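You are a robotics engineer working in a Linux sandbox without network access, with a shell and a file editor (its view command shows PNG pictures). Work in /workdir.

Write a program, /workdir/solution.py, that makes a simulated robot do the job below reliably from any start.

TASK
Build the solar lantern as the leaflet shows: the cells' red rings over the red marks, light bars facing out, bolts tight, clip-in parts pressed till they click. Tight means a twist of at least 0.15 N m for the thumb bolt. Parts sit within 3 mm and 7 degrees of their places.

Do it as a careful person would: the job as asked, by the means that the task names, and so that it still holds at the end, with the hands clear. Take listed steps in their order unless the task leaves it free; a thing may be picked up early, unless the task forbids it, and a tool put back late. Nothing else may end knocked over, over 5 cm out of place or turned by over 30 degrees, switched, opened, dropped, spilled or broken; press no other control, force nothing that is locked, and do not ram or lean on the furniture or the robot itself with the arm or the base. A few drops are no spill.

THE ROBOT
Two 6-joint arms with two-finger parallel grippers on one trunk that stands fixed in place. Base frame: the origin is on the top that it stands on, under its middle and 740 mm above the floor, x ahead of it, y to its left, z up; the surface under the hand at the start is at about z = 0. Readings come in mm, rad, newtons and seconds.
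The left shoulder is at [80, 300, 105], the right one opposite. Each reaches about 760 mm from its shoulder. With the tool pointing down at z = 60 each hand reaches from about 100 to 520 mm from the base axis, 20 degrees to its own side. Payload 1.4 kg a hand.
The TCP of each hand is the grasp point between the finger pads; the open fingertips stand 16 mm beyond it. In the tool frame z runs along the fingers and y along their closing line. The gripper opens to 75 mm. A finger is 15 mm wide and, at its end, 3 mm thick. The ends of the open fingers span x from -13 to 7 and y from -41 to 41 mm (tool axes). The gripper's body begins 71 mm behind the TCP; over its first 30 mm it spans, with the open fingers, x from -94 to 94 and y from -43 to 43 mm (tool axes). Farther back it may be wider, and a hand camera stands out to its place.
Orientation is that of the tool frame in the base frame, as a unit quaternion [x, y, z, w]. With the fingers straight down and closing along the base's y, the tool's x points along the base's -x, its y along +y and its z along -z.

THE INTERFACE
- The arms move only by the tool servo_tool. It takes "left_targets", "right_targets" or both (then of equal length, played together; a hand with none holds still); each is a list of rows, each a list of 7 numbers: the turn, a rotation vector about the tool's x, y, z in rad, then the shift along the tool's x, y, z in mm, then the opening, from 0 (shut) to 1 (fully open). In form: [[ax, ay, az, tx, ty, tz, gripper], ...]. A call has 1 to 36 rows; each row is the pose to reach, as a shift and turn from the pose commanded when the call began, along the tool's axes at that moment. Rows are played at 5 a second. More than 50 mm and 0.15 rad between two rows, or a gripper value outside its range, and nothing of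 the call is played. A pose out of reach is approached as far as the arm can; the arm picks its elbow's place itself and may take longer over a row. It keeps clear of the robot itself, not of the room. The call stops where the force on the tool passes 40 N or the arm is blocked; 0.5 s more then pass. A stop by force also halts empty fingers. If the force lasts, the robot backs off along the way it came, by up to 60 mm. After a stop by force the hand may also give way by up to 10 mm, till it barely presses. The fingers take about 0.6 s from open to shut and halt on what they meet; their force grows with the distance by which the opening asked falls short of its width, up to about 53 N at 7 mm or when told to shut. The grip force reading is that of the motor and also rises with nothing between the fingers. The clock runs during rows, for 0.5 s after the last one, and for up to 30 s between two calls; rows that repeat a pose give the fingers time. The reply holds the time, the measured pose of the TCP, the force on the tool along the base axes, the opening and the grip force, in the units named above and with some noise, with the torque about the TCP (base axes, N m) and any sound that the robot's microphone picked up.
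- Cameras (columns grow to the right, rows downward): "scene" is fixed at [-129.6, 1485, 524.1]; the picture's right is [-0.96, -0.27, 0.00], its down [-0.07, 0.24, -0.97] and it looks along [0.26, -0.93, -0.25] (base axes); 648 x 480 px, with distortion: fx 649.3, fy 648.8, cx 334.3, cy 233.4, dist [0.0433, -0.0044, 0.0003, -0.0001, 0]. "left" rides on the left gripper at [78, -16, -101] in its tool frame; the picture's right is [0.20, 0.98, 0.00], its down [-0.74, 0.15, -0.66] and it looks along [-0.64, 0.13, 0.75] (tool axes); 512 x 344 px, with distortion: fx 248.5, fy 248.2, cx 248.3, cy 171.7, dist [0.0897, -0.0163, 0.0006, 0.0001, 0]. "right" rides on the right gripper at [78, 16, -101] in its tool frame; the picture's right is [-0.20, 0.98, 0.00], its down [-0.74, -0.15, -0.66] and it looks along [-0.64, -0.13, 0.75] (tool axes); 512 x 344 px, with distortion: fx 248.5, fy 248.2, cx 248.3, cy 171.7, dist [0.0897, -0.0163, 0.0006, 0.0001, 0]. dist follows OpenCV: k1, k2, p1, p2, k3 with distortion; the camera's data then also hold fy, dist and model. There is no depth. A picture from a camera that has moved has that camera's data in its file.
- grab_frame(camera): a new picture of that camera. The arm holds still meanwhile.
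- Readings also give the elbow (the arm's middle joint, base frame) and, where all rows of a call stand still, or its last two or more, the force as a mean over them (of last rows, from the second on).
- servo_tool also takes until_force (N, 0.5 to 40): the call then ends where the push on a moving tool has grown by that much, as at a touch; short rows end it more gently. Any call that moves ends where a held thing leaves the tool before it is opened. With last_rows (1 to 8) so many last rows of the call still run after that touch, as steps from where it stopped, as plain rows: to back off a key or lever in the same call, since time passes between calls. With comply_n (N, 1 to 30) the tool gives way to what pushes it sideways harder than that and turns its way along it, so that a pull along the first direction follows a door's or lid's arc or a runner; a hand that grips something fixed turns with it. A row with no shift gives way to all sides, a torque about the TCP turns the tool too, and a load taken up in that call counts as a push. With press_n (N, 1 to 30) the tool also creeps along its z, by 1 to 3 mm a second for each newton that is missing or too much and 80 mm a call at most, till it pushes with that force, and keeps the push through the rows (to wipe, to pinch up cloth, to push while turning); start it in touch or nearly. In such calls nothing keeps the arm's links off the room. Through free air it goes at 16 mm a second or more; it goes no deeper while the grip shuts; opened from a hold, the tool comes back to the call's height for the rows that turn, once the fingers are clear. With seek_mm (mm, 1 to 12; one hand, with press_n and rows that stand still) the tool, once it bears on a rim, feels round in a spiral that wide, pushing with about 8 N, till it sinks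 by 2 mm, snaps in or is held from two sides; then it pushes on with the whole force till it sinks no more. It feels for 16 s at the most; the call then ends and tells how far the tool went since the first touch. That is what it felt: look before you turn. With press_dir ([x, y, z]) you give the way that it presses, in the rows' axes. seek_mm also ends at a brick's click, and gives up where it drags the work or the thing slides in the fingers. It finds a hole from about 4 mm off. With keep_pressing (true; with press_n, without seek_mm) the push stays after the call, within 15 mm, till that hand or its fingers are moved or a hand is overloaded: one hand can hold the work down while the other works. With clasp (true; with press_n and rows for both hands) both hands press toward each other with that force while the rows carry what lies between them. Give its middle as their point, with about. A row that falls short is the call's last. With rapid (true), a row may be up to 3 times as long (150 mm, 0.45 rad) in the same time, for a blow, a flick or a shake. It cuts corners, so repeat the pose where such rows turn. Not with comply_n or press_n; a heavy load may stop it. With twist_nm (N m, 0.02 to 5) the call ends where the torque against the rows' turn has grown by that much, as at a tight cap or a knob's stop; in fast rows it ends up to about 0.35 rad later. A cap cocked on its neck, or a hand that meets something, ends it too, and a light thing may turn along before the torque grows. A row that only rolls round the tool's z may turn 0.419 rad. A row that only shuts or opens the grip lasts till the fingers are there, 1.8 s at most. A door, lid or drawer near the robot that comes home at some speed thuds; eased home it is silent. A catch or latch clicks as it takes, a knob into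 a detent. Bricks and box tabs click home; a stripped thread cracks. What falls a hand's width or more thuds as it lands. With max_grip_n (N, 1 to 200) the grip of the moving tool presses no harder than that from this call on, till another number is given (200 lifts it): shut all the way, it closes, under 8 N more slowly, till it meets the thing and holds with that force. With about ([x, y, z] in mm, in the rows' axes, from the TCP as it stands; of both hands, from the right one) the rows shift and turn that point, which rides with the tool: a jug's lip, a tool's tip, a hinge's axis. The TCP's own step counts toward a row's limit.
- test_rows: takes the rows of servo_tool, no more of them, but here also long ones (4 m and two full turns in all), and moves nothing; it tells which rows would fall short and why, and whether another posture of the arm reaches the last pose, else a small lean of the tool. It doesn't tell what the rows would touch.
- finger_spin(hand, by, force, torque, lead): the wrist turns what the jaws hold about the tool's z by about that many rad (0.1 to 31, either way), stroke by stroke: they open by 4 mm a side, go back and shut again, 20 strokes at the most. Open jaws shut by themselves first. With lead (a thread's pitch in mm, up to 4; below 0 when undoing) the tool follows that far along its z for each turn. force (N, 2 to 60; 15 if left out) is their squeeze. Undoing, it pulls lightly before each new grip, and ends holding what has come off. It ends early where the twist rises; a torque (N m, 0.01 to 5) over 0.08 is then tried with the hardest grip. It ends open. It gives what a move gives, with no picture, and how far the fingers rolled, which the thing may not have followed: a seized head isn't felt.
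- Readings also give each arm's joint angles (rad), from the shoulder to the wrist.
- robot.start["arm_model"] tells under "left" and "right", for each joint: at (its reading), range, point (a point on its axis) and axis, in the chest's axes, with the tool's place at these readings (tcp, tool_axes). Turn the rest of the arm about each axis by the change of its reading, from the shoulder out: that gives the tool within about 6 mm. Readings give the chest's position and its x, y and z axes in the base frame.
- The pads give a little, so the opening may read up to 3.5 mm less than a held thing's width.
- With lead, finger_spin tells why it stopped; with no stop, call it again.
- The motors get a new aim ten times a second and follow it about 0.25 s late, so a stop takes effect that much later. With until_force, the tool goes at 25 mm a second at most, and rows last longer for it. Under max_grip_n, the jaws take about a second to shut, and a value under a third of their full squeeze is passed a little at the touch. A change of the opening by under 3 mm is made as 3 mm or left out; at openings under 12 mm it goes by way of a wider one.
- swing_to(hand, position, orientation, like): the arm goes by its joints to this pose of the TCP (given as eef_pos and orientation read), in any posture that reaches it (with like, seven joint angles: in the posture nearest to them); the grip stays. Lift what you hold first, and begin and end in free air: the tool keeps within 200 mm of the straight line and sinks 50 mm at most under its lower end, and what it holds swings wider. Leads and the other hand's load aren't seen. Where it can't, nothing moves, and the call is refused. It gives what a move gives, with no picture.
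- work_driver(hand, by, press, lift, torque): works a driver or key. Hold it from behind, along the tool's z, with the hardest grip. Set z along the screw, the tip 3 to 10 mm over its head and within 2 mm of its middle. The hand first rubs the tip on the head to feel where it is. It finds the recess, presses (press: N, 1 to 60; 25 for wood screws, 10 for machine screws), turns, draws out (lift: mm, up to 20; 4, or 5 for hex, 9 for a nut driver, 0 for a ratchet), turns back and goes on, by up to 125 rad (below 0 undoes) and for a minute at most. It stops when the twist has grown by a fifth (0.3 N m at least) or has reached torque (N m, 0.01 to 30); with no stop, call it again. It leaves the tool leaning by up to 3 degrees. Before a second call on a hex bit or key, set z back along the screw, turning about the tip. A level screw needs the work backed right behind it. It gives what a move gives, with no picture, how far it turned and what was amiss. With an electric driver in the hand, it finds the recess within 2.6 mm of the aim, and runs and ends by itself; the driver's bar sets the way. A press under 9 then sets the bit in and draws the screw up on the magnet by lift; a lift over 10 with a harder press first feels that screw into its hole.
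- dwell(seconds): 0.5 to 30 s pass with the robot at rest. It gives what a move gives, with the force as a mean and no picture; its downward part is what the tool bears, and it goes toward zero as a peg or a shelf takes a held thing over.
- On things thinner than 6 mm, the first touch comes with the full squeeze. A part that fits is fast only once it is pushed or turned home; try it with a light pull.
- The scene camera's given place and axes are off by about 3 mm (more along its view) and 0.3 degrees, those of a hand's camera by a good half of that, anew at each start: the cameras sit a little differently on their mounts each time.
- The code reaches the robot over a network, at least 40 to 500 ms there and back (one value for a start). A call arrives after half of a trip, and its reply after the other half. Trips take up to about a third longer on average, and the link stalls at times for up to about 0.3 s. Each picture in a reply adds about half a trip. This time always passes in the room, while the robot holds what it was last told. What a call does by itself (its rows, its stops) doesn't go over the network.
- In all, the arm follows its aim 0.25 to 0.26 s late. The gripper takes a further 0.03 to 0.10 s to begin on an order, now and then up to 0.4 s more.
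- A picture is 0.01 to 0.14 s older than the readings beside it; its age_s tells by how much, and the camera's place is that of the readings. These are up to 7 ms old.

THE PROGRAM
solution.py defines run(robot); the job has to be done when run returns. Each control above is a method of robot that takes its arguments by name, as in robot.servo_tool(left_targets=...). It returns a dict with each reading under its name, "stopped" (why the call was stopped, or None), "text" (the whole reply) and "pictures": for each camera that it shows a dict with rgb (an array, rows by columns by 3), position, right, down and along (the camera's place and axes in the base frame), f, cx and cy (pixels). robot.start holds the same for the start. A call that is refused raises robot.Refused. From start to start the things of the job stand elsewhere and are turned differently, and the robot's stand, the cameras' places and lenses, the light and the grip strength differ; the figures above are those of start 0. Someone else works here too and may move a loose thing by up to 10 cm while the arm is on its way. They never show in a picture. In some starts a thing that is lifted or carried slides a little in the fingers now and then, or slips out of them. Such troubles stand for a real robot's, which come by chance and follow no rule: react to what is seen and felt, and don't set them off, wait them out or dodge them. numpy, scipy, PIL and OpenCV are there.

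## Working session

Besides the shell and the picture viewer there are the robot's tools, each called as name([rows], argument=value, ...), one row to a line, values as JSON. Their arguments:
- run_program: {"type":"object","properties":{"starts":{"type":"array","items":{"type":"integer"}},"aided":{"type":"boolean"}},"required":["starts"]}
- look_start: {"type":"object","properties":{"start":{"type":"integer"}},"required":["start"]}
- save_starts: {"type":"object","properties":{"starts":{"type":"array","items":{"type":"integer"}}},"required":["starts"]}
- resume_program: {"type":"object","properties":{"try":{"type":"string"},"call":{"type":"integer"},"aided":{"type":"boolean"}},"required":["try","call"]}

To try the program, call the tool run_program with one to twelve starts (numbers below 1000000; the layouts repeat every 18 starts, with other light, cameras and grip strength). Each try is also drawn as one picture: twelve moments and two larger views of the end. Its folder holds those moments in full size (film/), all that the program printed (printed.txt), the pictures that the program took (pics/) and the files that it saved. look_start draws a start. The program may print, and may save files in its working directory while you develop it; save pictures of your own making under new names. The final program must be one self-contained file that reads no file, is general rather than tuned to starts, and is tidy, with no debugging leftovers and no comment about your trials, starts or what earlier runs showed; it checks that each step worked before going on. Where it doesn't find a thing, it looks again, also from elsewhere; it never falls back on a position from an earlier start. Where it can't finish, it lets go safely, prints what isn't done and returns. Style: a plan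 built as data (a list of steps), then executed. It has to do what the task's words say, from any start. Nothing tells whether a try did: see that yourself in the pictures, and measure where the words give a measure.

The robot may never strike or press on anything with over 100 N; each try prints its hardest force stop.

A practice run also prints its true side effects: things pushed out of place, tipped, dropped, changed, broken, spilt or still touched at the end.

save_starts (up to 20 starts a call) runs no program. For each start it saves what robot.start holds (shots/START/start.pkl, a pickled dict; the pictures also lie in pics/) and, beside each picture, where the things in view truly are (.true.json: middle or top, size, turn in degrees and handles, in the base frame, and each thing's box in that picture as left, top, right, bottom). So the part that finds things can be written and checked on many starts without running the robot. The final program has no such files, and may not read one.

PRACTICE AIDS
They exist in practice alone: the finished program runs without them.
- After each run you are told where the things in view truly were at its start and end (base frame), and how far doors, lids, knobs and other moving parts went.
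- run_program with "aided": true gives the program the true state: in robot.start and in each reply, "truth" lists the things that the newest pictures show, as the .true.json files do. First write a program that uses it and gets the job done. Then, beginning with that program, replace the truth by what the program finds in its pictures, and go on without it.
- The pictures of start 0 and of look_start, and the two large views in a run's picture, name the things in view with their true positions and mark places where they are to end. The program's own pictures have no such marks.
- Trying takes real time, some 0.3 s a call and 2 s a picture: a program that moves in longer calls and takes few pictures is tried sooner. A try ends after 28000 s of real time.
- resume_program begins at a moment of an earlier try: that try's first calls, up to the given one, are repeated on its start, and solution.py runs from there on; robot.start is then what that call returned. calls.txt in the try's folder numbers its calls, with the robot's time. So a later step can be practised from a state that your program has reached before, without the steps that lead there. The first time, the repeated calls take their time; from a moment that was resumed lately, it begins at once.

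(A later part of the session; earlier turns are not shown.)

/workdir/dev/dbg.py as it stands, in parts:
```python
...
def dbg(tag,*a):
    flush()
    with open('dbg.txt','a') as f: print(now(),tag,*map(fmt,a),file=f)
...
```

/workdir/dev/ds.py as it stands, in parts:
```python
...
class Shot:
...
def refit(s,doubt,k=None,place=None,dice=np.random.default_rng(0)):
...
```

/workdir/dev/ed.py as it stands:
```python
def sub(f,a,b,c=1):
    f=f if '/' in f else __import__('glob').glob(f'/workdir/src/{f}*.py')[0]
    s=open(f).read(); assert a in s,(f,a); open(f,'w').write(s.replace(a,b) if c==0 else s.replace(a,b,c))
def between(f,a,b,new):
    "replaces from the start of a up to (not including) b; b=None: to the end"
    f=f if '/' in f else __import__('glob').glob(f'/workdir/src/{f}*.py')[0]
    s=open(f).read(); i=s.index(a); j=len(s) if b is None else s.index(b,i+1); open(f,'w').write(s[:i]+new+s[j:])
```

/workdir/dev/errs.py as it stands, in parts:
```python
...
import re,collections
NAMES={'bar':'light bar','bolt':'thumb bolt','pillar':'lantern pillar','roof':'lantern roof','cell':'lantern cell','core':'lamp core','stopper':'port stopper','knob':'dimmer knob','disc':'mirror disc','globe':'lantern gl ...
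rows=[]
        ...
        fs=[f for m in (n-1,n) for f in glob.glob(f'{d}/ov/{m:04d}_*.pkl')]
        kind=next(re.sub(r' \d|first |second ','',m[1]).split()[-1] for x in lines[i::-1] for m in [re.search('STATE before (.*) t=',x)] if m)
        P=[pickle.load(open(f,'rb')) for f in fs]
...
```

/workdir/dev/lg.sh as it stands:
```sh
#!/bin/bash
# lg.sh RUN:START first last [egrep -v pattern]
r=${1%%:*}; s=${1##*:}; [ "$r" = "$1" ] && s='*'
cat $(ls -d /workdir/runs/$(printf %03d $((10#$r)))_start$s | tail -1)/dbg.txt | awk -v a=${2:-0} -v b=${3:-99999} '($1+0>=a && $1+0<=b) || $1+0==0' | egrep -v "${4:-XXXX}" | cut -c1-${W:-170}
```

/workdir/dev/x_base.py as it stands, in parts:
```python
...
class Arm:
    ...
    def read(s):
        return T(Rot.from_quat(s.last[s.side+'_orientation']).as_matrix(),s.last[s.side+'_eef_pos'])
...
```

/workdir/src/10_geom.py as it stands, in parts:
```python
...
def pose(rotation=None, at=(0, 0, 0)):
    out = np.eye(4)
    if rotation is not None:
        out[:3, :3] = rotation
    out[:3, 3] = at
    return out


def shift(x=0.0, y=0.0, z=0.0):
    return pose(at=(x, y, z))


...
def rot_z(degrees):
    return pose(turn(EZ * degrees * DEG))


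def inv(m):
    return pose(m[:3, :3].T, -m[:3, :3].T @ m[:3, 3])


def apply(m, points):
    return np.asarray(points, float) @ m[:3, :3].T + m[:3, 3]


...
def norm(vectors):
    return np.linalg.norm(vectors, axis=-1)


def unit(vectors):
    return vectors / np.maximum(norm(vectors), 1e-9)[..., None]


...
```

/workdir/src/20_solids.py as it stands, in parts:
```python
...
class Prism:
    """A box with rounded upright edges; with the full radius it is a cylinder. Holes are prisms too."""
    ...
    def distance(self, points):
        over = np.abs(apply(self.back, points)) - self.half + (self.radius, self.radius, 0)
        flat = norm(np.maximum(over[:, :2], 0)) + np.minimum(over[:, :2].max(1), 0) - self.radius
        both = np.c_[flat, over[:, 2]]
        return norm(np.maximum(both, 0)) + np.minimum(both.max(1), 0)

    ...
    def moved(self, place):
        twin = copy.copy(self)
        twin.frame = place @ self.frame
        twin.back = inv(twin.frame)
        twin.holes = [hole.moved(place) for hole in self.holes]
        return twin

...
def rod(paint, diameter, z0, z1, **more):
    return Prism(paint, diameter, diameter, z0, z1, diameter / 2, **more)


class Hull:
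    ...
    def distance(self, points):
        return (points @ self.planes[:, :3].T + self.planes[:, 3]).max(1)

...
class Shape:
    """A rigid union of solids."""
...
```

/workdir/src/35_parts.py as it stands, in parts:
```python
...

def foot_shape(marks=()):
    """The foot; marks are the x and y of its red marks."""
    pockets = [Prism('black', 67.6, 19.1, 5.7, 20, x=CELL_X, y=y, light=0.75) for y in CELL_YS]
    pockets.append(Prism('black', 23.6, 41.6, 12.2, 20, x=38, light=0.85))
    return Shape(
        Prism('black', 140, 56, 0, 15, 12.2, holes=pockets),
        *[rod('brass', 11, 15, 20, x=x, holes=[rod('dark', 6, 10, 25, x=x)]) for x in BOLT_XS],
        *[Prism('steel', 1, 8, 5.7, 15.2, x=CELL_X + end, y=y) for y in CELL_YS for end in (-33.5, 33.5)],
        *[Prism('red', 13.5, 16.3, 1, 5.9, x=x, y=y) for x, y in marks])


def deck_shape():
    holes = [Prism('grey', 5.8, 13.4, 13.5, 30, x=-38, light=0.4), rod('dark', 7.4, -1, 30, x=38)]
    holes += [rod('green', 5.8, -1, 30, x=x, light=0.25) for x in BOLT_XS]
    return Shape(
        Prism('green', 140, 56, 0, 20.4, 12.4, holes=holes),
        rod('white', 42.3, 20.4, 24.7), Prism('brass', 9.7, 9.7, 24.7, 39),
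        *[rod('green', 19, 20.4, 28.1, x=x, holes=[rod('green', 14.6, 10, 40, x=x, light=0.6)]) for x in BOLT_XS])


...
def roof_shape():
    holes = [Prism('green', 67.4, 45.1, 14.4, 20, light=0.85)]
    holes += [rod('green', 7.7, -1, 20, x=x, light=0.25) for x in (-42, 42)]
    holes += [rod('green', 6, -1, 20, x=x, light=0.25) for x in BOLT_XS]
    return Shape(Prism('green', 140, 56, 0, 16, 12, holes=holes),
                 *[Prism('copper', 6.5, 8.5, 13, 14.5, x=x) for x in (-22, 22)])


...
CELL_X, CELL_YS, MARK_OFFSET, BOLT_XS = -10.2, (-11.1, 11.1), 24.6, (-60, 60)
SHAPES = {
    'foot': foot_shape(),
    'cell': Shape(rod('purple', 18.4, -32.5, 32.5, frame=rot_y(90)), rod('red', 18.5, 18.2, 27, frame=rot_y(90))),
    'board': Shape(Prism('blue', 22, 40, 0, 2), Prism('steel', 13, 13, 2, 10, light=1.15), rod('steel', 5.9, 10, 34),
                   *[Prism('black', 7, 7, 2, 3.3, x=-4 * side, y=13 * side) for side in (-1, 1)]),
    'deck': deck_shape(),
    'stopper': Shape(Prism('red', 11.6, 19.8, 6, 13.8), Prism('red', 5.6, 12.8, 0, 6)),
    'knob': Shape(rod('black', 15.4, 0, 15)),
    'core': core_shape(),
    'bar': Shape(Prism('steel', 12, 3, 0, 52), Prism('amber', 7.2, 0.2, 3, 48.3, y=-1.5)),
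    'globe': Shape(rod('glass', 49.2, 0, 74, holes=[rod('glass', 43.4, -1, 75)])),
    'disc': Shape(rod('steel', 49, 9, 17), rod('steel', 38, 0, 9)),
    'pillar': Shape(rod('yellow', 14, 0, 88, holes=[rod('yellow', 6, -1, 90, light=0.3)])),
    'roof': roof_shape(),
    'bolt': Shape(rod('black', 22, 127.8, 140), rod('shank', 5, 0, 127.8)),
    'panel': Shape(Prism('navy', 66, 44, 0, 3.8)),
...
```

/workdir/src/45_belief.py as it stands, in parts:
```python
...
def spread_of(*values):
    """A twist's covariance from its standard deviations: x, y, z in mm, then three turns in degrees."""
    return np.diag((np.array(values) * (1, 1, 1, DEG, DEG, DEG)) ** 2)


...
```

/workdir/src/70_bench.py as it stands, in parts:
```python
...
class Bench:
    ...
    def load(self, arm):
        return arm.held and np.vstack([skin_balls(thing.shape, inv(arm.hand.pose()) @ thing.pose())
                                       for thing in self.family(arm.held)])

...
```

```bash
cd /workdir && cat > /tmp/r1.py <<'E'
exec(open('/workdir/dev/ds.py').read())
import re
kind=sys.argv[1]; name={'roof':'lantern roof','deck':'lantern deck'}[kind]
def roof(d,dz,r):
    holes = [Prism('green', 67.4, 45.1, 14.4, 20, light=0.85)]
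    holes += [rod('green', 7.7, -1, 20, x=x, light=0.25) for x in (-42, 42)]
    holes += [rod('green', 6, -1, 20, x=x, light=0.25) for x in BOLT_XS]
    return Shape(Prism('green', 140-2*d, 56-2*d, dz, 16-dz, r, holes=holes),*[Prism('copper', 6.5, 8.5, 13, 14.5, x=x) for x in (-22, 22)])
V=[(0,0,12),(0.3,0,12),(0,0.3,12),(0.3,0.3,12),(0,0,13),(0.5,0.5,12)]; S=[roof(*v) for v in V]; out=[]
for d in sorted(sum([glob.glob(f'/workdir/runs/{p}_*') for p in '026,027,028,029'.split(',')],[])):
    if not os.path.exists(d+'/log.pkl'): continue
    L={c[0]:c for c in pickle.load(open(d+'/log.pkl','rb'))}; lines=open(d+'/dbg.txt').read().split('\n')
    for i,l in enumerate(lines):
        if ' insert doubt' not in l or kind not in lines[i-1]+lines[i-2] or 'bolt' in lines[i-1]+lines[i-2]: continue
        n=int(l.split()[0]); fs=glob.glob(f'{d}/ov/{n-1:04d}_*.pkl')
        if not fs: continue
        s=Shot(fs[0]); T=L[n-1][3]['truth']; tf=[x for x in T if x['name']=='lantern foot']; tr=[x for x in T if x['name']==name]
        if s.kind!=kind or not tf or not tr: continue
        foot=[t[1] for t in s.d['things'] if t[0]=='foot'][0]; true=apply(foot@inv(shift(*tf[0]['centre'][:2])@rot_z(tf[0]['yaw'])),tr[0]['centre'])
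        v=unit(true-s.cam[:3,3]); row=[(apply(s.d['last'],(0,0,8))-true)@v]; sc=[]
        for sh in S:
            SHAPES[kind]=sh; f,lk,m=refit(s,spread_of(2,2,2,.3,.3,.3)); row.append((apply(f.place,(0,0,8))-true)@v if f else np.nan); sc.append(f.edges if f else 0)
        out.append(row+sc); print(d[-11:],n,'range %.0f'%norm(true-s.cam[:3,3]),np.round(row,1),np.round(sc,2))
print(np.nanmean(out,0),np.nanstd(out,0))
E
python3 /tmp/r1.py roof
```

```text
/026_start1 539 range 284 [1.2 5.8 4.  4.8 2.9 4.6 0.8] [0.75 0.75 0.81 0.8  0.75 0.79]
026_start12 533 range 363 [-0.7  3.5 -1.9  3.9  0.1  0.2 -3. ] [0.62 0.61 0.65 0.64 0.6  0.67]
026_start13 576 range 284 [0.4 1.3 0.1 3.2 1.8 1.3 0.5] [0.8  0.79 0.82 0.81 0.79 0.79]
026_start14 576 range 295 [2.9 7.5 5.7 6.5 5.1 6.7 2.3] [0.76 0.74 0.77 0.77 0.75 0.78]
026_start15 553 range 316 [ 1.3  0.2 -1.3 -0.1 -1.5 -0.4 -2.4] [0.55 0.56 0.63 0.67 0.58 0.73]
026_start16 518 range 326 [1.5 6.4 3.9 7.3 6.  4.  3.8] [0.65 0.62 0.66 0.69 0.61 0.69]
027_start21 527 range 302 [ 0.6  1.1 -0.3  1.1 -0.3  0.6 -1. ] [0.79 0.8  0.85 0.85 0.79 0.85]
027_start22 531 range 294 [2.9 7.2 5.4 4.6 3.4 6.  0.4] [0.53 0.52 0.6  0.64 0.56 0.69]
027_start24 558 range 275 [1.  1.8 0.9 1.8 1.  1.5 0.2] [0.72 0.73 0.77 0.77 0.72 0.81]
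027_start24 621 range 272 [ 1.3  0.9  0.1  1.   0.3  0.9 -0.2] [0.72 0.7  0.8  0.82 0.71 0.82]
027_start26 564 range 237 [ 0.8  0.5 -1.   0.7 -0.3 -0.6 -1.3] [0.68 0.67 0.76 0.74 0.66 0.75]
027_start29 522 range 320 [ 0.7  1.4  0.4 -0.3 -2.   1.3 -4.1] [0.84 0.81 0.83 0.81 0.81 0.81]
027_start32 551 range 289 [2.7 3.9 2.7 3.6 2.4 3.7 1. ] [0.83 0.83 0.87 0.87 0.84 0.93]
027_start35 576 range 353 [1.  7.6 5.1 5.9 4.  6.1 1.4] [0.64 0.63 0.66 0.65 0.63 0.65]
028_start18 662 range 346 [1.8 7.4 5.2 6.3 2.4 6.4 0.6] [0.67 0.75 0.73 0.76 0.75 0.75]
028_start19 649 range 288 [-0.1  0.6 -0.7  0.6 -0.7 -0.3 -1.8] [0.76 0.73 0.8  0.78 0.72 0.83]
028_start25 570 range 303 [1.1 4.3 2.6 3.8 1.9 2.3 0. ] [0.74 0.74 0.75 0.76 0.72 0.77]
028_start31 572 range 269 [2.8 3.2 2.2 2.5 1.3 2.9 0.1] [0.83 0.81 0.87 0.86 0.81 0.93]
029_start20 603 range 334 [ 0.1  7.4  5.6  3.1  1.7  6.3 -2.7] [0.68 0.71 0.74 0.76 0.69 0.76]
029_start23 625 range 330 [ 1.9  5.4  2.8  4.5  2.1  4.5 -0.3] [0.84 0.84 0.85 0.84 0.83 0.81]
029_start26 581 range 260 [1.6 4.1 3.8 3.6 2.2 4.3 0.7] [0.65 0.62 0.7  0.68 0.64 0.73]
029_start27 589 range 304 [2.3 5.7 4.1 4.4 2.8 4.6 0.8] [0.87 0.85 0.88 0.88 0.84 0.89]
029_start28 610 range 255 [ 1.   1.1 -0.8  1.  -0.8 -0.4 -2.2] [0.72 0.7  0.76 0.77 0.7  0.8 ]
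029_start30 547 range 283 [2.4 3.8 2.7 3.5 2.1 3.8 0.5] [0.77 0.83 0.83 0.84 0.78 0.87]
029_start33 603 range 237 [ 3.   4.6  3.7  1.8  0.4  4.9 -1.9] [0.75 0.76 0.81 0.81 0.75 0.8 ]
029_start33 661 range 235 [ 4.3  5.1  3.9  2.6  2.1  5.4 -0.4] [0.76 0.75 0.78 0.79 0.75 0.78]
029_start33 738 range 235 [4.5 5.2 6.2 4.2 2.9 6.8 0.8] [0.74 0.76 0.78 0.78 0.75 0.76]
029_start34 776 range 337 [ 0.5  0.3 -1.7  0.5 -1.5 -1.2 -2.2] [0.71 0.68 0.79 0.76 0.7  0.78]
[ 1.61  3.83  2.28  3.08  1.5   3.07 -0.33  0.73  0.73  0.77  0.77  0.72  0.79] [1.24 2.49 2.52 2.03 1.92 2.54 1.7  0.08 0.08 0.07 0.07 0.08 0.07]
```

```bash
cd /workdir && sed -n 10,30p src/20_solids.py && sed -n 160,235p src/20_solids.py && cat > /tmp/r2.py <<'E'
exec(open('/workdir/dev/ds.py').read())
import re,copy
NAMES={'bar':'light bar','bolt':'thumb bolt','pillar':'lantern pillar','roof':'lantern roof','cell':'lantern cell','core':'lamp core','stopper':'port stopper','knob':'dimmer knob','disc':'mirror disc','globe':'lantern globe','deck':'lantern deck','board':'dimmer board','panel':'wide solar panel','handle':'lantern handle','foot':'lantern foot'}
def variants(kind):
    src=open('/workdir/src/35_parts.py').read(); out=[]
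    for a,b in VAR[kind]:
        g=dict(globals()); assert a in src,a; exec(src.replace(a,b),g); out.append(g['foot_shape']([(14.4,-11.1),(14.4,11.1)]) if kind=='foot' else g['SHAPES'][kind])
    return out
VAR={
'roof':[("140, 56, 0, 16, 12,",f"{140-2*d}, {56-2*d}, {z}, {16-z}, {r},") for d,z,r in((0,0,12),(.45,.45,12),(.3,.7,12),(.7,.3,12),(.5,.7,12),(.7,.7,12),(.5,.5,11.5))],
'deck':[("140, 56, 0, 20.4, 12.4,",f"{140-2*d}, {56-2*d}, {z}, {20.4-y}, {r},") for d,z,y,r in((0,0,0,12.4),(.25,.25,0,12.2),(.25,.5,.4,12.2),(.45,.45,.4,12),(.45,.45,.85,12),(.3,.7,.7,12))],
'foot':[("140, 56, 0, 15, 12.2,",f"{140-2*d}, {56-2*d}, {z}, {15-y}, {r},") for d,z,y,r in((0,0,0,12.2),(.25,0,0,12.2),(.25,0,.4,12.2),(.45,0,.45,12),(.45,0.45,.45,12))],
'bolt':[("rod('black', 22, 127.8, 140)",f"rod('black', {d}, {a}, {b})") for d,a,b in((22,127.8,140),(21.6,127.8,140),(22,128.3,139.6),(21.6,128.3,139.6),(21.2,128.3,139.6))],
'disc':[("rod('steel', 49, 9, 17)",f"rod('steel', {d}, {a}, {b})") for d,a,b in((49,9,17),(48.6,9,17),(49,9.3,16.7),(48.6,9.3,16.7))],
'bar':[("Prism('steel', 12, 3, 0, 52)",f"Prism('steel', {w}, {t}, {z}, {52-z})") for w,t,z in((12,3,0),(11.7,3,0),(11.7,2.7,.15),(11.5,2.7,.3),(12,3,.4))],
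'pillar':[("rod('yellow', 14, 0, 88,",f"rod('yellow', {d}, {z}, {88-z},") for d,z in((14,0),(13.8,0),(14,.4),(13.8,.4))],
'knob':[("rod('black', 15.4, 0, 15)",f"rod('black', {d}, {z}, {15-z})") for d,z in((15.4,0),(15.1,0),(15.4,.3),(15.1,.3))],
}
for kind in sys.argv[1:]:
  S=variants(kind); out=[]; base=SHAPES[kind]
  for d in sorted(sum([glob.glob(f'/workdir/runs/{p}_*') for p in '027,028,029'.split(',')],[])):
    if not os.path.exists(d+'/log.pkl'): continue
    L={c[0]:c for c in pickle.load(open(d+'/log.pkl','rb'))}; lines=open(d+'/dbg.txt').read().split('\n')
    for i,l in enumerate(lines):
        if ' insert doubt' not in l: continue
        n=int(l.split()[0]); fs=glob.glob(f'{d}/ov/{n-1:04d}_*.pkl')
        now=next(re.sub(r' \d|first |second ','',m[1]).split()[-1] for x in lines[i::-1] for m in [re.search('STATE before (.*) t=',x)] if m)
        if not fs or (now!=kind if kind!='foot' else now not in('cell','knob','globe')): continue
        s=Shot(fs[0]); T=L[n-1][3]['truth']; tf=[x for x in T if x['name']=='lantern foot']; tr=[x for x in T if x['name']==NAMES[kind]]
        k=s.k if kind!='foot' else [t[0] for t in s.d['things']].index('foot')
        if k is None or s.d['things'][k][0]!=kind: continue
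        foot=[t[1] for t in s.d['things'] if t[0]=='foot'][0]; mine=apply(s.d['things'][k][1],base.middle); true=mine
        if tf and tr and kind!='foot': true=min((apply(foot@inv(shift(*tf[0]['centre'][:2])@rot_z(tf[0]['yaw'])),x['centre']) for x in tr),key=lambda t:norm(t-mine))
        if norm(true-mine)>8: true=mine
        v=unit(true-s.cam[:3,3]); row=[]; sc=[]
        for sh in S:
            own=s.scene
            def scene(k=None,place=None): x=own(k,place); x[0]=sh,x[0][1]; return x
            s.scene=scene; f,lk,m=refit(s,spread_of(2,2,2,.3,.3,.3),k); s.scene=own
            row.append((apply(f.place,base.middle)-true)@v if f else np.nan); sc.append(f.edges if f else np.nan)
        out.append([row,sc])
  out=np.array(out); print(kind,len(out))
  for j,v in enumerate(VAR[kind]): print('   ',v[1],'bias %.1f sd %.1f edges %.3f'%(np.nanmedian(out[:,0,j]),np.nanstd(out[:,0,j]),np.nanmean(out[:,1,j])),flush=True)
E
(python3 /tmp/r2.py roof deck foot knob > /tmp/r2a.txt 2>&1 & python3 /tmp/r2.py bolt disc bar pillar > /tmp/r2b.txt 2>&1; wait); cat /tmp/r2a.txt /tmp/r2b.txt
```

```text
SHINY = {'steel': (0.36, 0.6, 0.58), 'glass': (0.57, 0.69, 0.69), 'alloy': (0.37, 0.46, 0.46),
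         'yellow': (0.72, 0.68, 0.45), 'shank': (0.56, 0.65, 0.64)}


class Prism:
    """A box with rounded upright edges; with the full radius it is a cylinder. Holes are prisms too."""

    def __init__(self, paint, length, width, z0, z1, radius=0.0, x=0.0, y=0.0, frame=None, holes=(), light=1.0):
        self.half = np.array([length / 2, width / 2, (z1 - z0) / 2])
        self.radius = radius
        self.frame = (np.eye(4) if frame is None else frame) @ shift(x, y, (z0 + z1) / 2)
        self.back = inv(self.frame)
        self.holes = list(holes)
        self.rims = np.array([-1, 1]) * self.half[2]
        for hole in self.holes:
            own = hole.back @ self.frame
            if own[2, 2] > 0.99:
                hole.rims = np.clip(hole.rims, *(own[2, 3] + self.rims))
        self.colour = np.array(COLOURS[paint]) * light
        self.side_light = np.array(SHINY.get(paint, (0.56, 0.58, 0.58)))

class Shape:
    """A rigid union of solids."""

    def __init__(self, *solids):
        self.solids = solids
        self.pieces = [piece for solid in solids for piece in (solid, *solid.holes)]
        corners = np.vstack([solid.corners() for solid in solids])
        self.low, self.high = corners.min(0), corners.max(0)
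        self.middle = (self.low + self.high) / 2
        self.box = Prism('dark', *(self.high - self.low)[:2], self.low[2], self.high[2], 0, *self.middle[:2])
        self.reach = norm(self.high - self.middle)

    def cast(self, origin, rays):
        """Depth, piece and normal of the first hit of each ray."""
        depth, piece = np.full(len(rays), np.inf), np.full(len(rays), -1)
        near, far = self.box.span(origin, rays)
        inside = np.flatnonzero((near < far) & (far > 0))
        for solid in self.solids if len(inside) else ():
            near, far = solid.span(origin, rays[inside])
            met = (near < far) & (near > 0) & (near < depth[inside])
            if not met.any():
                continue
            rows, near, far = inside[met], near[met], far[met]
            first = self.pieces.index(solid)
            which = np.full(len(rows), first)
            gaps = [hole.span(origin, rays[rows]) for hole in solid.holes]
            for number, (start, end) in 2 * list(enumerate(gaps)):
                through = (start <= near + 1e-3) & (end > near)
                near, which = np.where(through, end, near), np.where(through, first + 1 + number, which)
            hit = (near < far - 1e-3) & (near < depth[rows])
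            depth[rows[hit]], piece[rows[hit]] = near[hit], which[hit]
        normal = np.zeros((len(rays), 3))
        for number in np.unique(piece[piece >= 0]):
            rows = piece == number
            face = self.pieces[number].normal(origin + rays[rows] * depth[rows, None])
            normal[rows] = -face * np.sign((face * rays[rows]).sum(1))[:, None]
        return depth, piece, normal

    def distance(self, points):
        return np.min([np.max([solid.distance(points), *[-hole.distance(points) for hole in solid.holes]], 0)
                       for solid in self.solids], 0)

    def skin(self):
        """Points along the solids' edges, about 6 mm apart."""
        points = np.vstack([solid.points_at(solid.edge_marks(eye, 3.0)) for solid in self.solids
                            for eye in 1000 * np.eye(3)])
        points = points[self.distance(points) < 0.1]
        return points[np.unique(np.rint(points / 6), axis=0, return_index=True)[1]]

    def floor(self, rotation):
        """How far the lowest point lies under the origin when the shape is turned so."""
        points = np.vstack([solid.points_at(solid.edge_marks(1000 * EZ, 1.0)) for solid in self.solids])
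        return -(points[self.distance(points) < 0.1] @ rotation[2, :3]).min()


def trace(scene, origin, rays):
    """Depth, colour and owner (-1: the bench) that rays meet in a list of (shape, pose)."""
    depth = np.where(rays[:, 2] < -1e-3, -origin[2] / np.minimum(rays[:, 2], -1e-3), 3000.0)
    colour = np.tile(np.array(COLOURS['table'], float), (len(rays), 1))
    owner = np.full(len(rays), -1)
    for number, (shape, place) in enumerate(scene):
        toward = apply(place, shape.middle) - origin
        rows = np.flatnonzero(toward @ toward - np.maximum(rays @ toward, 0) ** 2 < shape.reach ** 2)
        if not len(rows):
            continue
        found, piece, normal = shape.cast(apply(inv(place), origin), rays[rows] @ place[:3, :3])
        hit = np.isfinite(found) & ((found < depth[rows]) | (owner[rows] < 0))
        rows, piece = rows[hit], piece[hit]
        up = np.clip(normal[hit] @ place[2, :3], -0.4, 1)[:, None]
        base = np.array([p.colour for p in shape.pieces])[piece]
        side = np.array([p.side_light for p in shape.pieces])[piece]
        depth[rows], colour[rows], owner[rows] = found[hit], base * (side + (1 - side) * up), number
    return depth, colour, owner


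roof 22
    140, 56, 0, 16, 12, bias 3.7 sd 2.5 edges 0.743
    139.1, 55.1, 0.45, 15.55, 12, bias 0.2 sd 1.4 edges 0.794
    139.4, 55.4, 0.7, 15.3, 12, bias -0.0 sd 1.5 edges 0.801
    138.6, 54.6, 0.3, 15.7, 12, bias -0.4 sd 1.8 edges 0.770
    139.0, 55.0, 0.7, 15.3, 12, bias -1.0 sd 1.5 edges 0.801
    138.6, 54.6, 0.7, 15.3, 12, bias -2.1 sd 1.7 edges 0.793
    139.0, 55.0, 0.5, 15.5, 11.5, bias 0.3 sd 1.3 edges 0.796
deck 22
    140, 56, 0, 20.4, 12.4, bias 1.5 sd 2.2 edges 0.715
    139.5, 55.5, 0.25, 20.4, 12.2, bias 1.0 sd 1.8 edges 0.739
    139.5, 55.5, 0.5, 20.0, 12.2, bias 0.3 sd 1.6 edges 0.788
    139.1, 55.1, 0.45, 20.0, 12, bias -0.1 sd 1.5 edges 0.776
    139.1, 55.1, 0.45, 19.549999999999997, 12, bias -1.0 sd 1.6 edges 0.778
    139.4, 55.4, 0.7, 19.7, 12, bias -0.4 sd 1.5 edges 0.794
foot 82
    140, 56, 0, 15, 12.2, bias 0.5 sd 2.1 edges 0.776
    139.5, 55.5, 0, 15, 12.2, bias -0.1 sd 2.1 edges 0.779
    139.5, 55.5, 0, 14.6, 12.2, bias -0.1 sd 1.8 edges 0.795
    139.1, 55.1, 0, 14.55, 12, bias -0.9 sd 1.9 edges 0.792
    139.1, 55.1, 0.45, 14.55, 12, bias -1.1 sd 1.7 edges 0.809
knob 6
    rod('black', 15.4, 0, 15) bias -1.4 sd 8.5 edges 0.817
    rod('black', 15.1, 0, 15) bias 2.1 sd 9.2 edges 0.782
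    rod('black', 15.4, 0.3, 14.7) bias -0.3 sd 13.0 edges 0.807
    rod('black', 15.1, 0.3, 14.7) bias -2.2 sd 13.6 edges 0.796
bolt 39
    rod('black', 22, 127.8, 140) bias 2.1 sd 2.1 edges 0.765
    rod('black', 21.6, 127.8, 140) bias 1.4 sd 2.2 edges 0.762
    rod('black', 22, 128.3, 139.6) bias 1.7 sd 2.0 edges 0.761
    rod('black', 21.6, 128.3, 139.6) bias 1.8 sd 2.2 edges 0.763
    rod('black', 21.2, 128.3, 139.6) bias 1.8 sd 3.0 edges 0.759
disc 22
    rod('steel', 49, 9, 17) bias 0.7 sd 6.4 edges 0.655
    rod('steel', 48.6, 9, 17) bias 0.1 sd 7.7 edges 0.666
    rod('steel', 49, 9.3, 16.7) bias 0.3 sd 7.6 edges 0.680
    rod('steel', 48.6, 9.3, 16.7) bias -1.3 sd 8.7 edges 0.676
bar 85
    Prism('steel', 12, 3, 0, 52) bias -1.7 sd 4.9 edges 0.819
    Prism('steel', 11.7, 3, 0, 52) bias -2.8 sd 5.7 edges 0.806
    Prism('steel', 11.7, 2.7, 0.15, 51.85) bias -3.7 sd 5.8 edges 0.791
    Prism('steel', 11.5, 2.7, 0.3, 51.7) bias -4.7 sd 6.1 edges 0.780
    Prism('steel', 12, 3, 0.4, 51.6) bias -2.1 sd 4.7 edges 0.804
pillar 40
    rod('yellow', 14, 0, 88, bias 0.0 sd 3.6 edges 0.942
    rod('yellow', 13.8, 0, 88, bias -2.3 sd 4.0 edges 0.933
    rod('yellow', 14, 0.4, 87.6, bias -0.0 sd 3.5 edges 0.945
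    rod('yellow', 13.8, 0.4, 87.6, bias -2.3 sd 3.9 edges 0.933
```

```bash
cd /workdir && grep -n "Shape(\*" src/*.py; grep -n "\.floor(\|shape\.low\|shape\.high" src/*.py | cut -c1-170; cat dev/t_find.py; cat src/78_sites.py
```

```text
src/40_kinematics.py:107:FINGERS = [Shape(*[Hull('finger', np.array(points) * (1, side, 1)) for points in finger_shape()]) for side in (-1, 1)]
src/70_bench.py:151:        thing.shape = Shape(*[solid.moved(inv(thing.pose()) @ each.pose()) for each in family for solid in each.shape.solids])
src/55_eyes.py:250:            lays = [shift(z=thing.shape.floor(rest) + 10 * propped) @ rest for rest in rests]
src/60_room.py:54:            over = np.maximum(np.maximum(shape.low - local, local - shape.high), 0)
src/70_bench.py:135:            return thing.looks._replace(paint='grey', spot=thing.shape.high * EZ, area=3.5 * thing.shape.high[:2].prod())
src/70_bench.py:185:            height = max((each.pose()[2, 3] - thing.pose()[2, 3] + each.shape.high[2]) for each in self.family(thing))
src/78_sites.py:10:    return shift(z=shape.floor(way)) @ way
src/78_sites.py:18:    out[2, 3] = shape.floor(out)
src/83_fitting.py:58:        end = spread_over(part.shape.skin[part.shape.skin[:, 2] < part.shape.low[2] + 50], 20)
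src/83_fitting.py:117:                self.askew = (-1) ** count * 0.2 * norm(spot) / norm(self.part.shape.high[:2]) / DEG
src/83_fitting.py:151:                    builder.push(arm, force, apply(part.local, part.shape.low * EZ))
src/83_fitting.py:190:                builder.poke(apply(part.pose(), part.shape.high * EZ), step.press + 4 * pokes)
exec(open('/workdir/dev/all.py').read())
for s in [int(a) for a in sys.argv[1:]]:
    log=survey_log(s); R=Stub(); R.start=log[0][2]; b=Bench(R); views=[]; A={a.side:a for a in b.arms}; t0=time.time()
    for n,k,r in log[1:]:
        if n=='grab_frame': [a.settle() for a in b.arms]; views.append(View(A[k['camera']],r['pictures'][k['camera']]))
        else: [a.take_reading(r) for a in A.values()]
    b.look_over=lambda:views; b.survey(); T=truths(log); out=[]
    for t in b.things[:12]:
        x=[x for x in T if x['name'].endswith(t.kind)]
        e=f"{norm(t.middle()[:2]-x[0]['centre'][:2]):.0f}" if x and t.known else '?' if t.known else 'MISSING'
        if x and t.known and t.looks.turns and t.kind not in('stopper','handle'):
            c=360/t.looks.turns; e+=f"/{(yaw_of(t.pose())-x[0]['yaw']+c/2)%c-c/2:.0f}"
        out.append(f"{t.kind[:4]} {e}")
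    print(s,f'{time.time()-t0:.0f}s',' '.join(out),'|',' '.join(f'{t.kind[0]}{t.lead:.2f}' for t in b.things if t.kind in('deck','cell','bar')),[m[0]>0 for m in b.marks],flush=True)
# ---------------------------------------------------------------- choosing places on the bench

REGRASP, HANDOVER = 6.0, 16.0  # what it costs to change the grip on the bench and in the air
SPARE_PLACES = [(x, y) for x in range(180, 461, 56) for y in range(-330, 451, 60)]
LAYS = {'stopper': [UPRIGHT, rot_y(5), rot_y(9)]}  # how a part is let go on the bench, if not as it usually lies


def lying(shape, way):
    """A shape's pose when it is turned in some way and touches the bench."""
    return shift(z=shape.floor(way)) @ way


def settled(shape, place):
    """The pose that a shape comes to when it is let go on the bench with a small tilt."""
    up = place[2, :3]
    face = np.eye(3)[np.argmax(np.abs(up))] * np.sign(up[np.argmax(np.abs(up))])
    out = place @ pose(turn(unit(np.cross(face, up)) * np.arccos(min(1.0, face @ up))))
    out[2, 3] = shape.floor(out)
    return out


def shoves(shape, place):
    """Ways of pushing a thing along the bench: where a finger starts, its stroke, and about where the thing ends."""
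    middle = apply(place, shape.middle)
    skin = apply(place, shape.skin) - middle
    ways = [sign * unit(axis * (1, 1, 0)) for axis in place[:3, :3].T if abs(axis[2]) < 0.5 for sign in (1, -1)]
    for length, share, way, run_up in itertools.product((40, 65), (0.75, -0.75, 0), ways, (14, 26)):
        side = np.cross(EZ, way)
        lever, hold = share * (skin @ side).max(), (shape.reach / 2) ** 2
        if 0 < abs(lever) < 30:  # too short to turn the thing for sure
            continue
        step = length / (lever ** 2 + hold)
        start = middle * (1, 1, 0) + lever * side + ((skin @ way).min() - run_up) * way
        yield start, (length + run_up - 6) * way, shift(*middle + step * hold * way) @ spin(2, -step * lever) @ shift(*-middle) @ place


def free_spots(room, shape, rest, places, headings, clear=14):
    """Poses on the bare bench at which a shape has room, and a cost for what stands near them."""
    spots = np.array([shift(x, y) @ rot_z(heading) for x, y in places for heading in headings])
    skin = spread_over(apply(rest, shape.skin), 80)
    skin[:, 2] = 0
    bare = room.clutter.is_bare(carried(spots, np.c_[skin, skin[:, 2]])[..., :3].reshape(-1, 3)).reshape(len(spots), -1)
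    gaps = room.gaps(carried(spots, np.c_[skin + 22 * EZ, np.full(len(skin), 8)]), floor=False)
    low = room.gaps(carried(spots, np.c_[skin + 6 * EZ, np.zeros(len(skin))]), floor=False)
    rows = (low > clear) & (gaps > clear - 8) & (bare.mean(1) > 0.3)
    funnel = [(*apply(rest, shape.middle)[:2], z, radius) for z, radius in ((45, 70), (100, 100), (160, 130))]
    crowding = sum(np.maximum(10 - room.gaps(carried(spots[rows], [ball]), floor=False), 0) for ball in funnel)
    return spots[rows], crowding / 25 + (FAR - low[rows]) / 4


def table_grasps(arm, kind, grasps, rest):
    """The grasps' costs with the part lying free on the bench."""
    tools = rest @ some_twins(kind) @ grasps.tool[:, None]
    gaps = Room(None, []).gaps(carried(tools, hand_balls(arm.sign, grasps.width[:, None] + 10)))
    return gap_costs(gaps, 0.8).min(1)
```

```bash
cd /workdir && python3 dev/t_find.py 0 3 5 9 > /tmp/f0.txt 2>&1 & cd /workdir; sleep 3; python3 - <<'E'
exec(open('dev/ed.py').read())
sub('20','''    """A rigid union of solids."""

    def __init__(self, *solids):
        self.solids = solids
''','''    """A rigid union of solids. With a bevel, the thing reaches that much beyond them."""

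    def __init__(self, *solids, bevel=0.0):
        self.solids, self.bevel = solids, bevel
''')
sub('20',"return -(points[self.distance(points) < 0.1] @ rotation[2, :3]).min()","return self.bevel - (points[self.distance(points) < 0.1] @ rotation[2, :3]).min()")
sub('35','''def foot_shape(marks=()):''','''def plate(paint, height, holes, *fittings):
    """The foot, deck or roof. Its edges are bevelled, so that its outline lies a little inside its size."""
    return Shape(Prism(paint, 139.4, 55.4, 0.55, height - 0.55, 12.1, holes=holes), *fittings, bevel=0.55)


def foot_shape(marks=()):''')
sub('35','''    return Shape(
        Prism('black', 140, 56, 0, 15, 12.2, holes=pockets),
        *[rod('brass', 11, 15, 20,''','''    return plate(
        'black', 15, pockets,
        *[rod('brass', 11, 14.4, 20,''')
sub('35','''    return Shape(
        Prism('green', 140, 56, 0, 20.4, 12.4, holes=holes),
        rod('white', 42.3, 20.4, 24.7), Prism('brass', 9.7, 9.7, 24.7, 39),
        *[rod('green', 19, 20.4, 28.1,''','''    return plate(
        'green', 20.4, holes,
        rod('white', 42.3, 19.8, 24.7), Prism('brass', 9.7, 9.7, 24.7, 39),
        *[rod('green', 19, 19.8, 28.1,''')
sub('35','''    return Shape(Prism('green', 140, 56, 0, 16, 12, holes=holes),
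                 *[Prism('copper', 6.5, 8.5, 13, 14.5, x=x) for x in (-22, 22)])''','''    return plate('green', 16, holes, *[Prism('copper', 6.5, 8.5, 13, 14.5, x=x) for x in (-22, 22)])''')
sub('70','''        thing.shape = Shape(*[solid.moved(inv(thing.pose()) @ each.pose()) for each in family for solid in each.shape.solids])
''','''        thing.shape = Shape(*[solid.moved(inv(thing.pose()) @ each.pose()) for each in family for solid in each.shape.solids],
                            bevel=thing.shape.bevel)
''')
E
python3 dev/t_find.py 0 3 5 9; wait; cat /tmp/f0.txt
```

```text
0 30s deck 9/-1 foot 6/-1 roof 9/-1 tray ? pill ? bar  ? hand ? disc 3 glob 3 core 9/-0 stop 4 knob 4 | d0.28 c0.81 c0.88 b1.02 b1.08 b1.12 b0.99 [True, True]
3 31s deck 2/-0 foot 2/0 roof 2/-0 tray ? pill ? bar  ? hand ? disc 1 glob 1 core 2/0 stop ? knob 1 | d0.31 c1.16 c1.10 b1.05 b0.64 b0.94 b0.70 [True, True]
5 39s deck 4/0 foot 4/-0 roof 5/-1 tray ? pill ? bar  ? hand ? disc 5 glob 7 core 4/-1 stop ? knob 3 | d0.83 c0.82 c0.78 b1.12 b1.00 b1.01 b1.13 [True, True]
9 45s deck 9/-0 foot 6/-1 roof 8/-1 tray ? pill ? bar  ? hand MISSING disc 5 glob 4 core 6/-1 stop ? knob 9 | d0.62 c0.95 c1.04 b0.78 b0.69 b0.36 b0.83 [True, True]
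0 35s deck 8/-2 foot 6/-1 roof 10/-1 tray ? pill ? bar  ? hand ? disc 5 glob 7 core 8/-0 stop 7 knob 2 | d0.26 c0.81 c0.86 b1.01 b1.06 b1.12 b0.99 [True, True]
3 31s deck 4/-0 foot 5/-0 roof 4/-1 tray ? pill ? bar  ? hand ? disc 4 glob 6 core 5/-0 stop ? knob 4 | d0.29 c1.17 c1.12 b1.05 b0.63 b0.93 b0.69 [True, True]
5 38s deck 5/0 foot 5/-0 roof 5/-1 tray ? pill ? bar  ? hand ? disc 5 glob 7 core 4/-1 stop ? knob 2 | d0.83 c0.82 c0.78 b1.06 b1.00 b1.02 b1.12 [True, True]
9 45s deck 8/-0 foot 4/-1 roof 8/-1 tray ? pill ? bar  ? hand MISSING disc 3 glob 3 core 5/-1 stop ? knob 8 | d0.60 c0.96 c1.03 b0.77 b0.75 b0.38 b0.82 [True, True]
```

```bash
cd /workdir && W=200 dev/lg.sh 29:28 160 235 | grep -v "^.* see l .*tray"; W=200 dev/lg.sh 29:28 350 440
```

```text
161 see l deck 0.88 [-1.1 -1.2 0.3 0.3 0.2 -0.3]
162 see r foot 0.75 [-0.9 0.2 -0.1 -0.1 0.1 -0.5]; deck 0.76 [0.1 0.8 -0.9 -0.3 -0.1 0. ]
162 misfit [0.26 -0.31]  true [318.0, 22.0, 35.0] yaw 160.0 tilt 0 (belief [319.4 22.4 34. ] 160) on foot [0. 0. 35.]
162 STATE before port stopper t=589 cpu=139 mb=387
162 relay stopper True
162 NO RELAY
162 giving left c8.8 w20 | lean 36 x0 o38 c2.2 | -
162 take stopper left c8.8 w20 | lean 36 x0 o38 c2.2 | - no truth
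164 see l stopper 0.52 [0.1 -0.3 1.3 1.8 -0.1 0.1]
171 see l stopper 0.67 [-0.3 -0.4 2.3 0.3 -1.1 -0.3]
171 held w 18.6 no truth
171 hand over left 26 True
171 NO HANDOVER
171 hand over left 10 False
171 NO HANDOVER
171 put aside left stopper
171 lay down left c1.2 w20 | - | lean 36 x0 o32 c1.2 [348.3 268.4 20.7]
173 see l stopper 0.63
179 see l stopper 0.47
179 relay stopper True
179 take stopper left c7.9 w20 | lean 36 x0 o38 c2.2 | lean 49 x0 o32 c1.9 no truth
181 see l stopper 0.74 [-0.6 0.3 -0.7 0.7 0.  0. ]
189 see l stopper 0.92 [-0.5 0.2 -2.  0.4 1.2 0.1]
189 held w 18.6 no truth
189 lay down left c7.9 w20 | lean 36 x0 o38 c2.2 | lean 49 x0 o32 c1.9 [398.8 321.  20. ]
191 see l stopper 0.61 [-0.1 -0.1 0.2 -0.2 -1.6 -0. ]
197 see l stopper 0.43 [-1.2 -1.1 1.6 -0. -0.2 -0.4]
197 take stopper left c5.4 w20 | lean 0 x0 o38 c0.6 | lean 0 x0 o32 c1.4 no truth
199 see l stopper 0.78 [-1.6 2.3 -0.9 0.1 0.1 0.2]
206 see l stopper 0.86 [-4.6 -0.4 -0.4 -1.7 0.5 3.3]
206 held w 20.0 no truth
210 see l deck 0.88 [1.8 0. -0.1 0.1 -0.1 0.1]; stopper 0.84 [-0.5 0.1 0.6 -0.3 0.1 1.8]
209 see r foot 0.73 [-2.2 -0.2 0.8 -0.1 0.1 -0.2]; deck 0.70; stopper 0.88 [-1.6 0.3 1.6 -0. -0.5 0.3]
211 SETBACK the stopper does not lie in the fingers as planned
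211 STATE before port stopper t=673 cpu=165 mb=387
211 put aside left stopper
211 lay down left c0.7 w20 | - | lean 2 x0 o32 c0.7 [347.3 264.  22.3]
213 see l stopper 0.83
219 see l stopper 0.77 [-0.1 0.5 -0.1 -0. -0.  5.1]
219 take stopper left c5.4 w20 | lean 0 x0 o38 c0.6 | lean 0 x0 o32 c1.4 no truth
221 see l stopper 0.75
228 see l stopper 0.75
228 held w 18.9 no truth
232 see l deck 0.89 [1.8 -0.2 0.1 0.1 -0.1 -0. ]; stopper 0.85
231 see r foot 0.74 [0.5 -1.1 0.1 -0. -0.  0.1]; deck 0.66 [0.8 0.8 0.2 -0.2 0.  0.2]; stopper 0.86 [-1.5 0.8 1.3 0.7 -0.9 -0.1]
235 see l deck 0.83 [-0.7 -1.4 0.3 0.1 -0.  0. ]; stopper 0.88
234 see r foot 0.70; deck 0.64; stopper 0.77 [0.4 0.1 -1. -0.3 -0.6 -0.5]
235 insert doubt 0.64
350 see r bar 0.54 [0.2 0.5 0.5 1.6 -0.3 -0.1]
350 held w 10.8 true [409.0, -191.0, 64.0] yaw -94.0 tilt 0 (belief [412. -192.3  64.9] -94) on foot [-158.4 169.  64. ]
355 see r deck 0.87 [0.2 1.  0.4 0.1 -0. -0.1]; core 0.81; bar 0.50
354 see l foot 0.68; deck 0.76; core 0.86; bar 0.56 [-0. -0.8 1.1 -0.7 -0.2 0.1]
358 see r deck 0.90; core 0.77; bar 0.50
357 see l foot 0.59 [1.7 2.5 -0.3 0.2 0. -1.3]; deck 0.73 [0.1 -0.4 -1.6 -0. -0.1 0.4]; core 0.77; bar 0.53
361 see r deck 0.88 [-2.1 0.4 0.2 -0.  0.  0.3]; core 0.72; bar 0.50
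360 see l foot 0.57 [0.9 -0.5 0.1 -0.  0.1 0. ]; deck 0.71; core 0.00; bar 0.58 [-0. -2.8 0.6 -1.  0.4 -0.2]
361 insert doubt 1.28
364 peck [0. 0.] -> [-0.7 -0.7 35.2 0.2 1.  0.3] lowest 26.00
367 peck [-0.3 0.2] -> [-0.8 -0.1 35.2 0.1 0.6 0.1] lowest 26.00
370 peck [0.1 -1. ] -> [-0.1 0. 35.4 0.2 1.  1.6] lowest 26.00
373 see r deck 0.86 [1.4 -0.1 -0. -0. -0.1 0.1]; core 0.78; bar 0.53 [-0.1 0.5 -1.1 -1.4 0.  0. ]
372 see l deck 0.72 [-1.  0.  0.1 -0.  0.  0. ]; core 0.79; bar 0.54 [-0.  0.1 0.6 -1.5 0.1 -0.2]
375 peck [0.7 0.4] -> [-1.7 0.8 34.6 -0.1 0.6 -1.9] lowest 26.00
378 peck [-1.1 -0.6] -> [-0.7 -1.6 34.6 0.  1.  2. ] lowest 26.00
381 peck [1.1 -1.2] -> [0.4 1.5 34.7 0.2 0.6 -2.1] lowest 26.00
384 peck [-0.4 0.9] -> [0.8 0.7 34.7 -0.  0.2 2.2] lowest 26.00
387 see r deck 0.91; core 0.78; bar 0.51
386 see l foot 0.70 [-1.2 -0.2 -0.2 -0.  0. -0. ]; deck 0.67; core 0.75; bar 0.65
389 peck [-0.8 -1.1] -> [1.8 0.9 34.6 0.1 0.5 -2.8] lowest 26.00
393 peck [1.2 0.8] -> [-2.3 2.8 33.8 0.3 0.9 2.8] lowest 26.00
395 peck [-2.1 0.7] -> [0. -0.8 34.5 0.1 0.6 -2.8] lowest 26.00
398 peck [0.2 -1.5] -> [1.9 2. 34.6 0.1 0.5 3.2] lowest 26.00
401 see r deck 0.90 [0.9 0.6 0.  0. -0. -0. ]; core 0.79; bar 0.50
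400 see l foot 0.64 [-1.5 -0.4 -0.1 -0.  0. -0.2]; deck 0.75; core 0.77; bar 0.58
403 peck [0.1 2. ] -> [-2. -0.8 34.6 0.2 0.5 -2.9] lowest 26.00
406 peck [-1.9 -0.9] -> [0.9 -1.5 34.6 0.1 0.7 3.5] lowest 26.00
409 peck [1.8 -0.5] -> [-0.5 3.2 34.6 0.  0.7 -3.9] lowest 26.00
412 peck [-1.5 1.7] -> [-2.5 -2. 34.7 0.1 0.8 3.8] lowest 26.00
413 SETBACK the bar does not go in
413 STATE before light bar 2 t=941 cpu=201 mb=387
417 see r deck 0.88 [-0.3 1.1 0. -0.  0. -0.3]; core 0.84; bar 0.52
416 see l foot 0.67 [-0.4 -1.5 -0.6 -0.1 -0.  0.4]; deck 0.79; core 0.82; bar 0.53
420 see r deck 0.86 [-1.  0.1 0.1 -0.  0. -0.1]; core 0.83; bar 0.54
419 see l foot 0.66; deck 0.80; core 0.78; bar 0.62
420 insert doubt 0.59
424 peck [0. 0.] -> [0.5 -0.6 23.4 0.  0.1 0.2] lowest 26.00
424 release [0.5 -0.6 23.4 0.  0.1 0.2]
428 see r deck 0.87 [1.1 -0.7 -0.  0. -0.  0.2]; core 0.76; bar 0.62 [-0.4 -0.4 1.1 1.9 -0.7 -0.4]
429 see l foot 0.69; deck 0.78; core 0.86; bar 0.64 [0.  1.1 -1.5 -0.8 -0.3 0.3]
429 misfit [1.23 -0.15]  true [308.0, 26.0, 70.0] yaw -107.0 tilt 0 (belief [309.1 25.8 69.8] -107) on foot [10.8 -0.3 70. ]
429 STATE before light bar 3 t=968 cpu=205 mb=387
429 take bar right c5.5 w12 | lean 24 x0 o30 c0.7 | lean 24 x22 o24 c3.2 true [406.0, -232.0, 29.0] yaw -94.0 tilt 0 (belief [408.5 -233.4  29.1] -94) on foot [-169.6 208.6  29. ]
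431 see r bar rack 0.86; bar 0.62
437 see r bar 0.52 [0.2 0.5 0.4 1.7 -0.4 -0.2]
437 held w 10.8 true [406.0, -234.0, 66.0] yaw -94.0 tilt 1 (belief [408.3 -235.6  66.6] -94) on foot [-170.3 210.5  66. ]
440 see l deck 0.78 [-1.4 -0.5 1.6 0.  0.2 0. ]; core 0.81; bar 0.49 [0.3 -0.8 1. -0.8 0.2 0.1]
```

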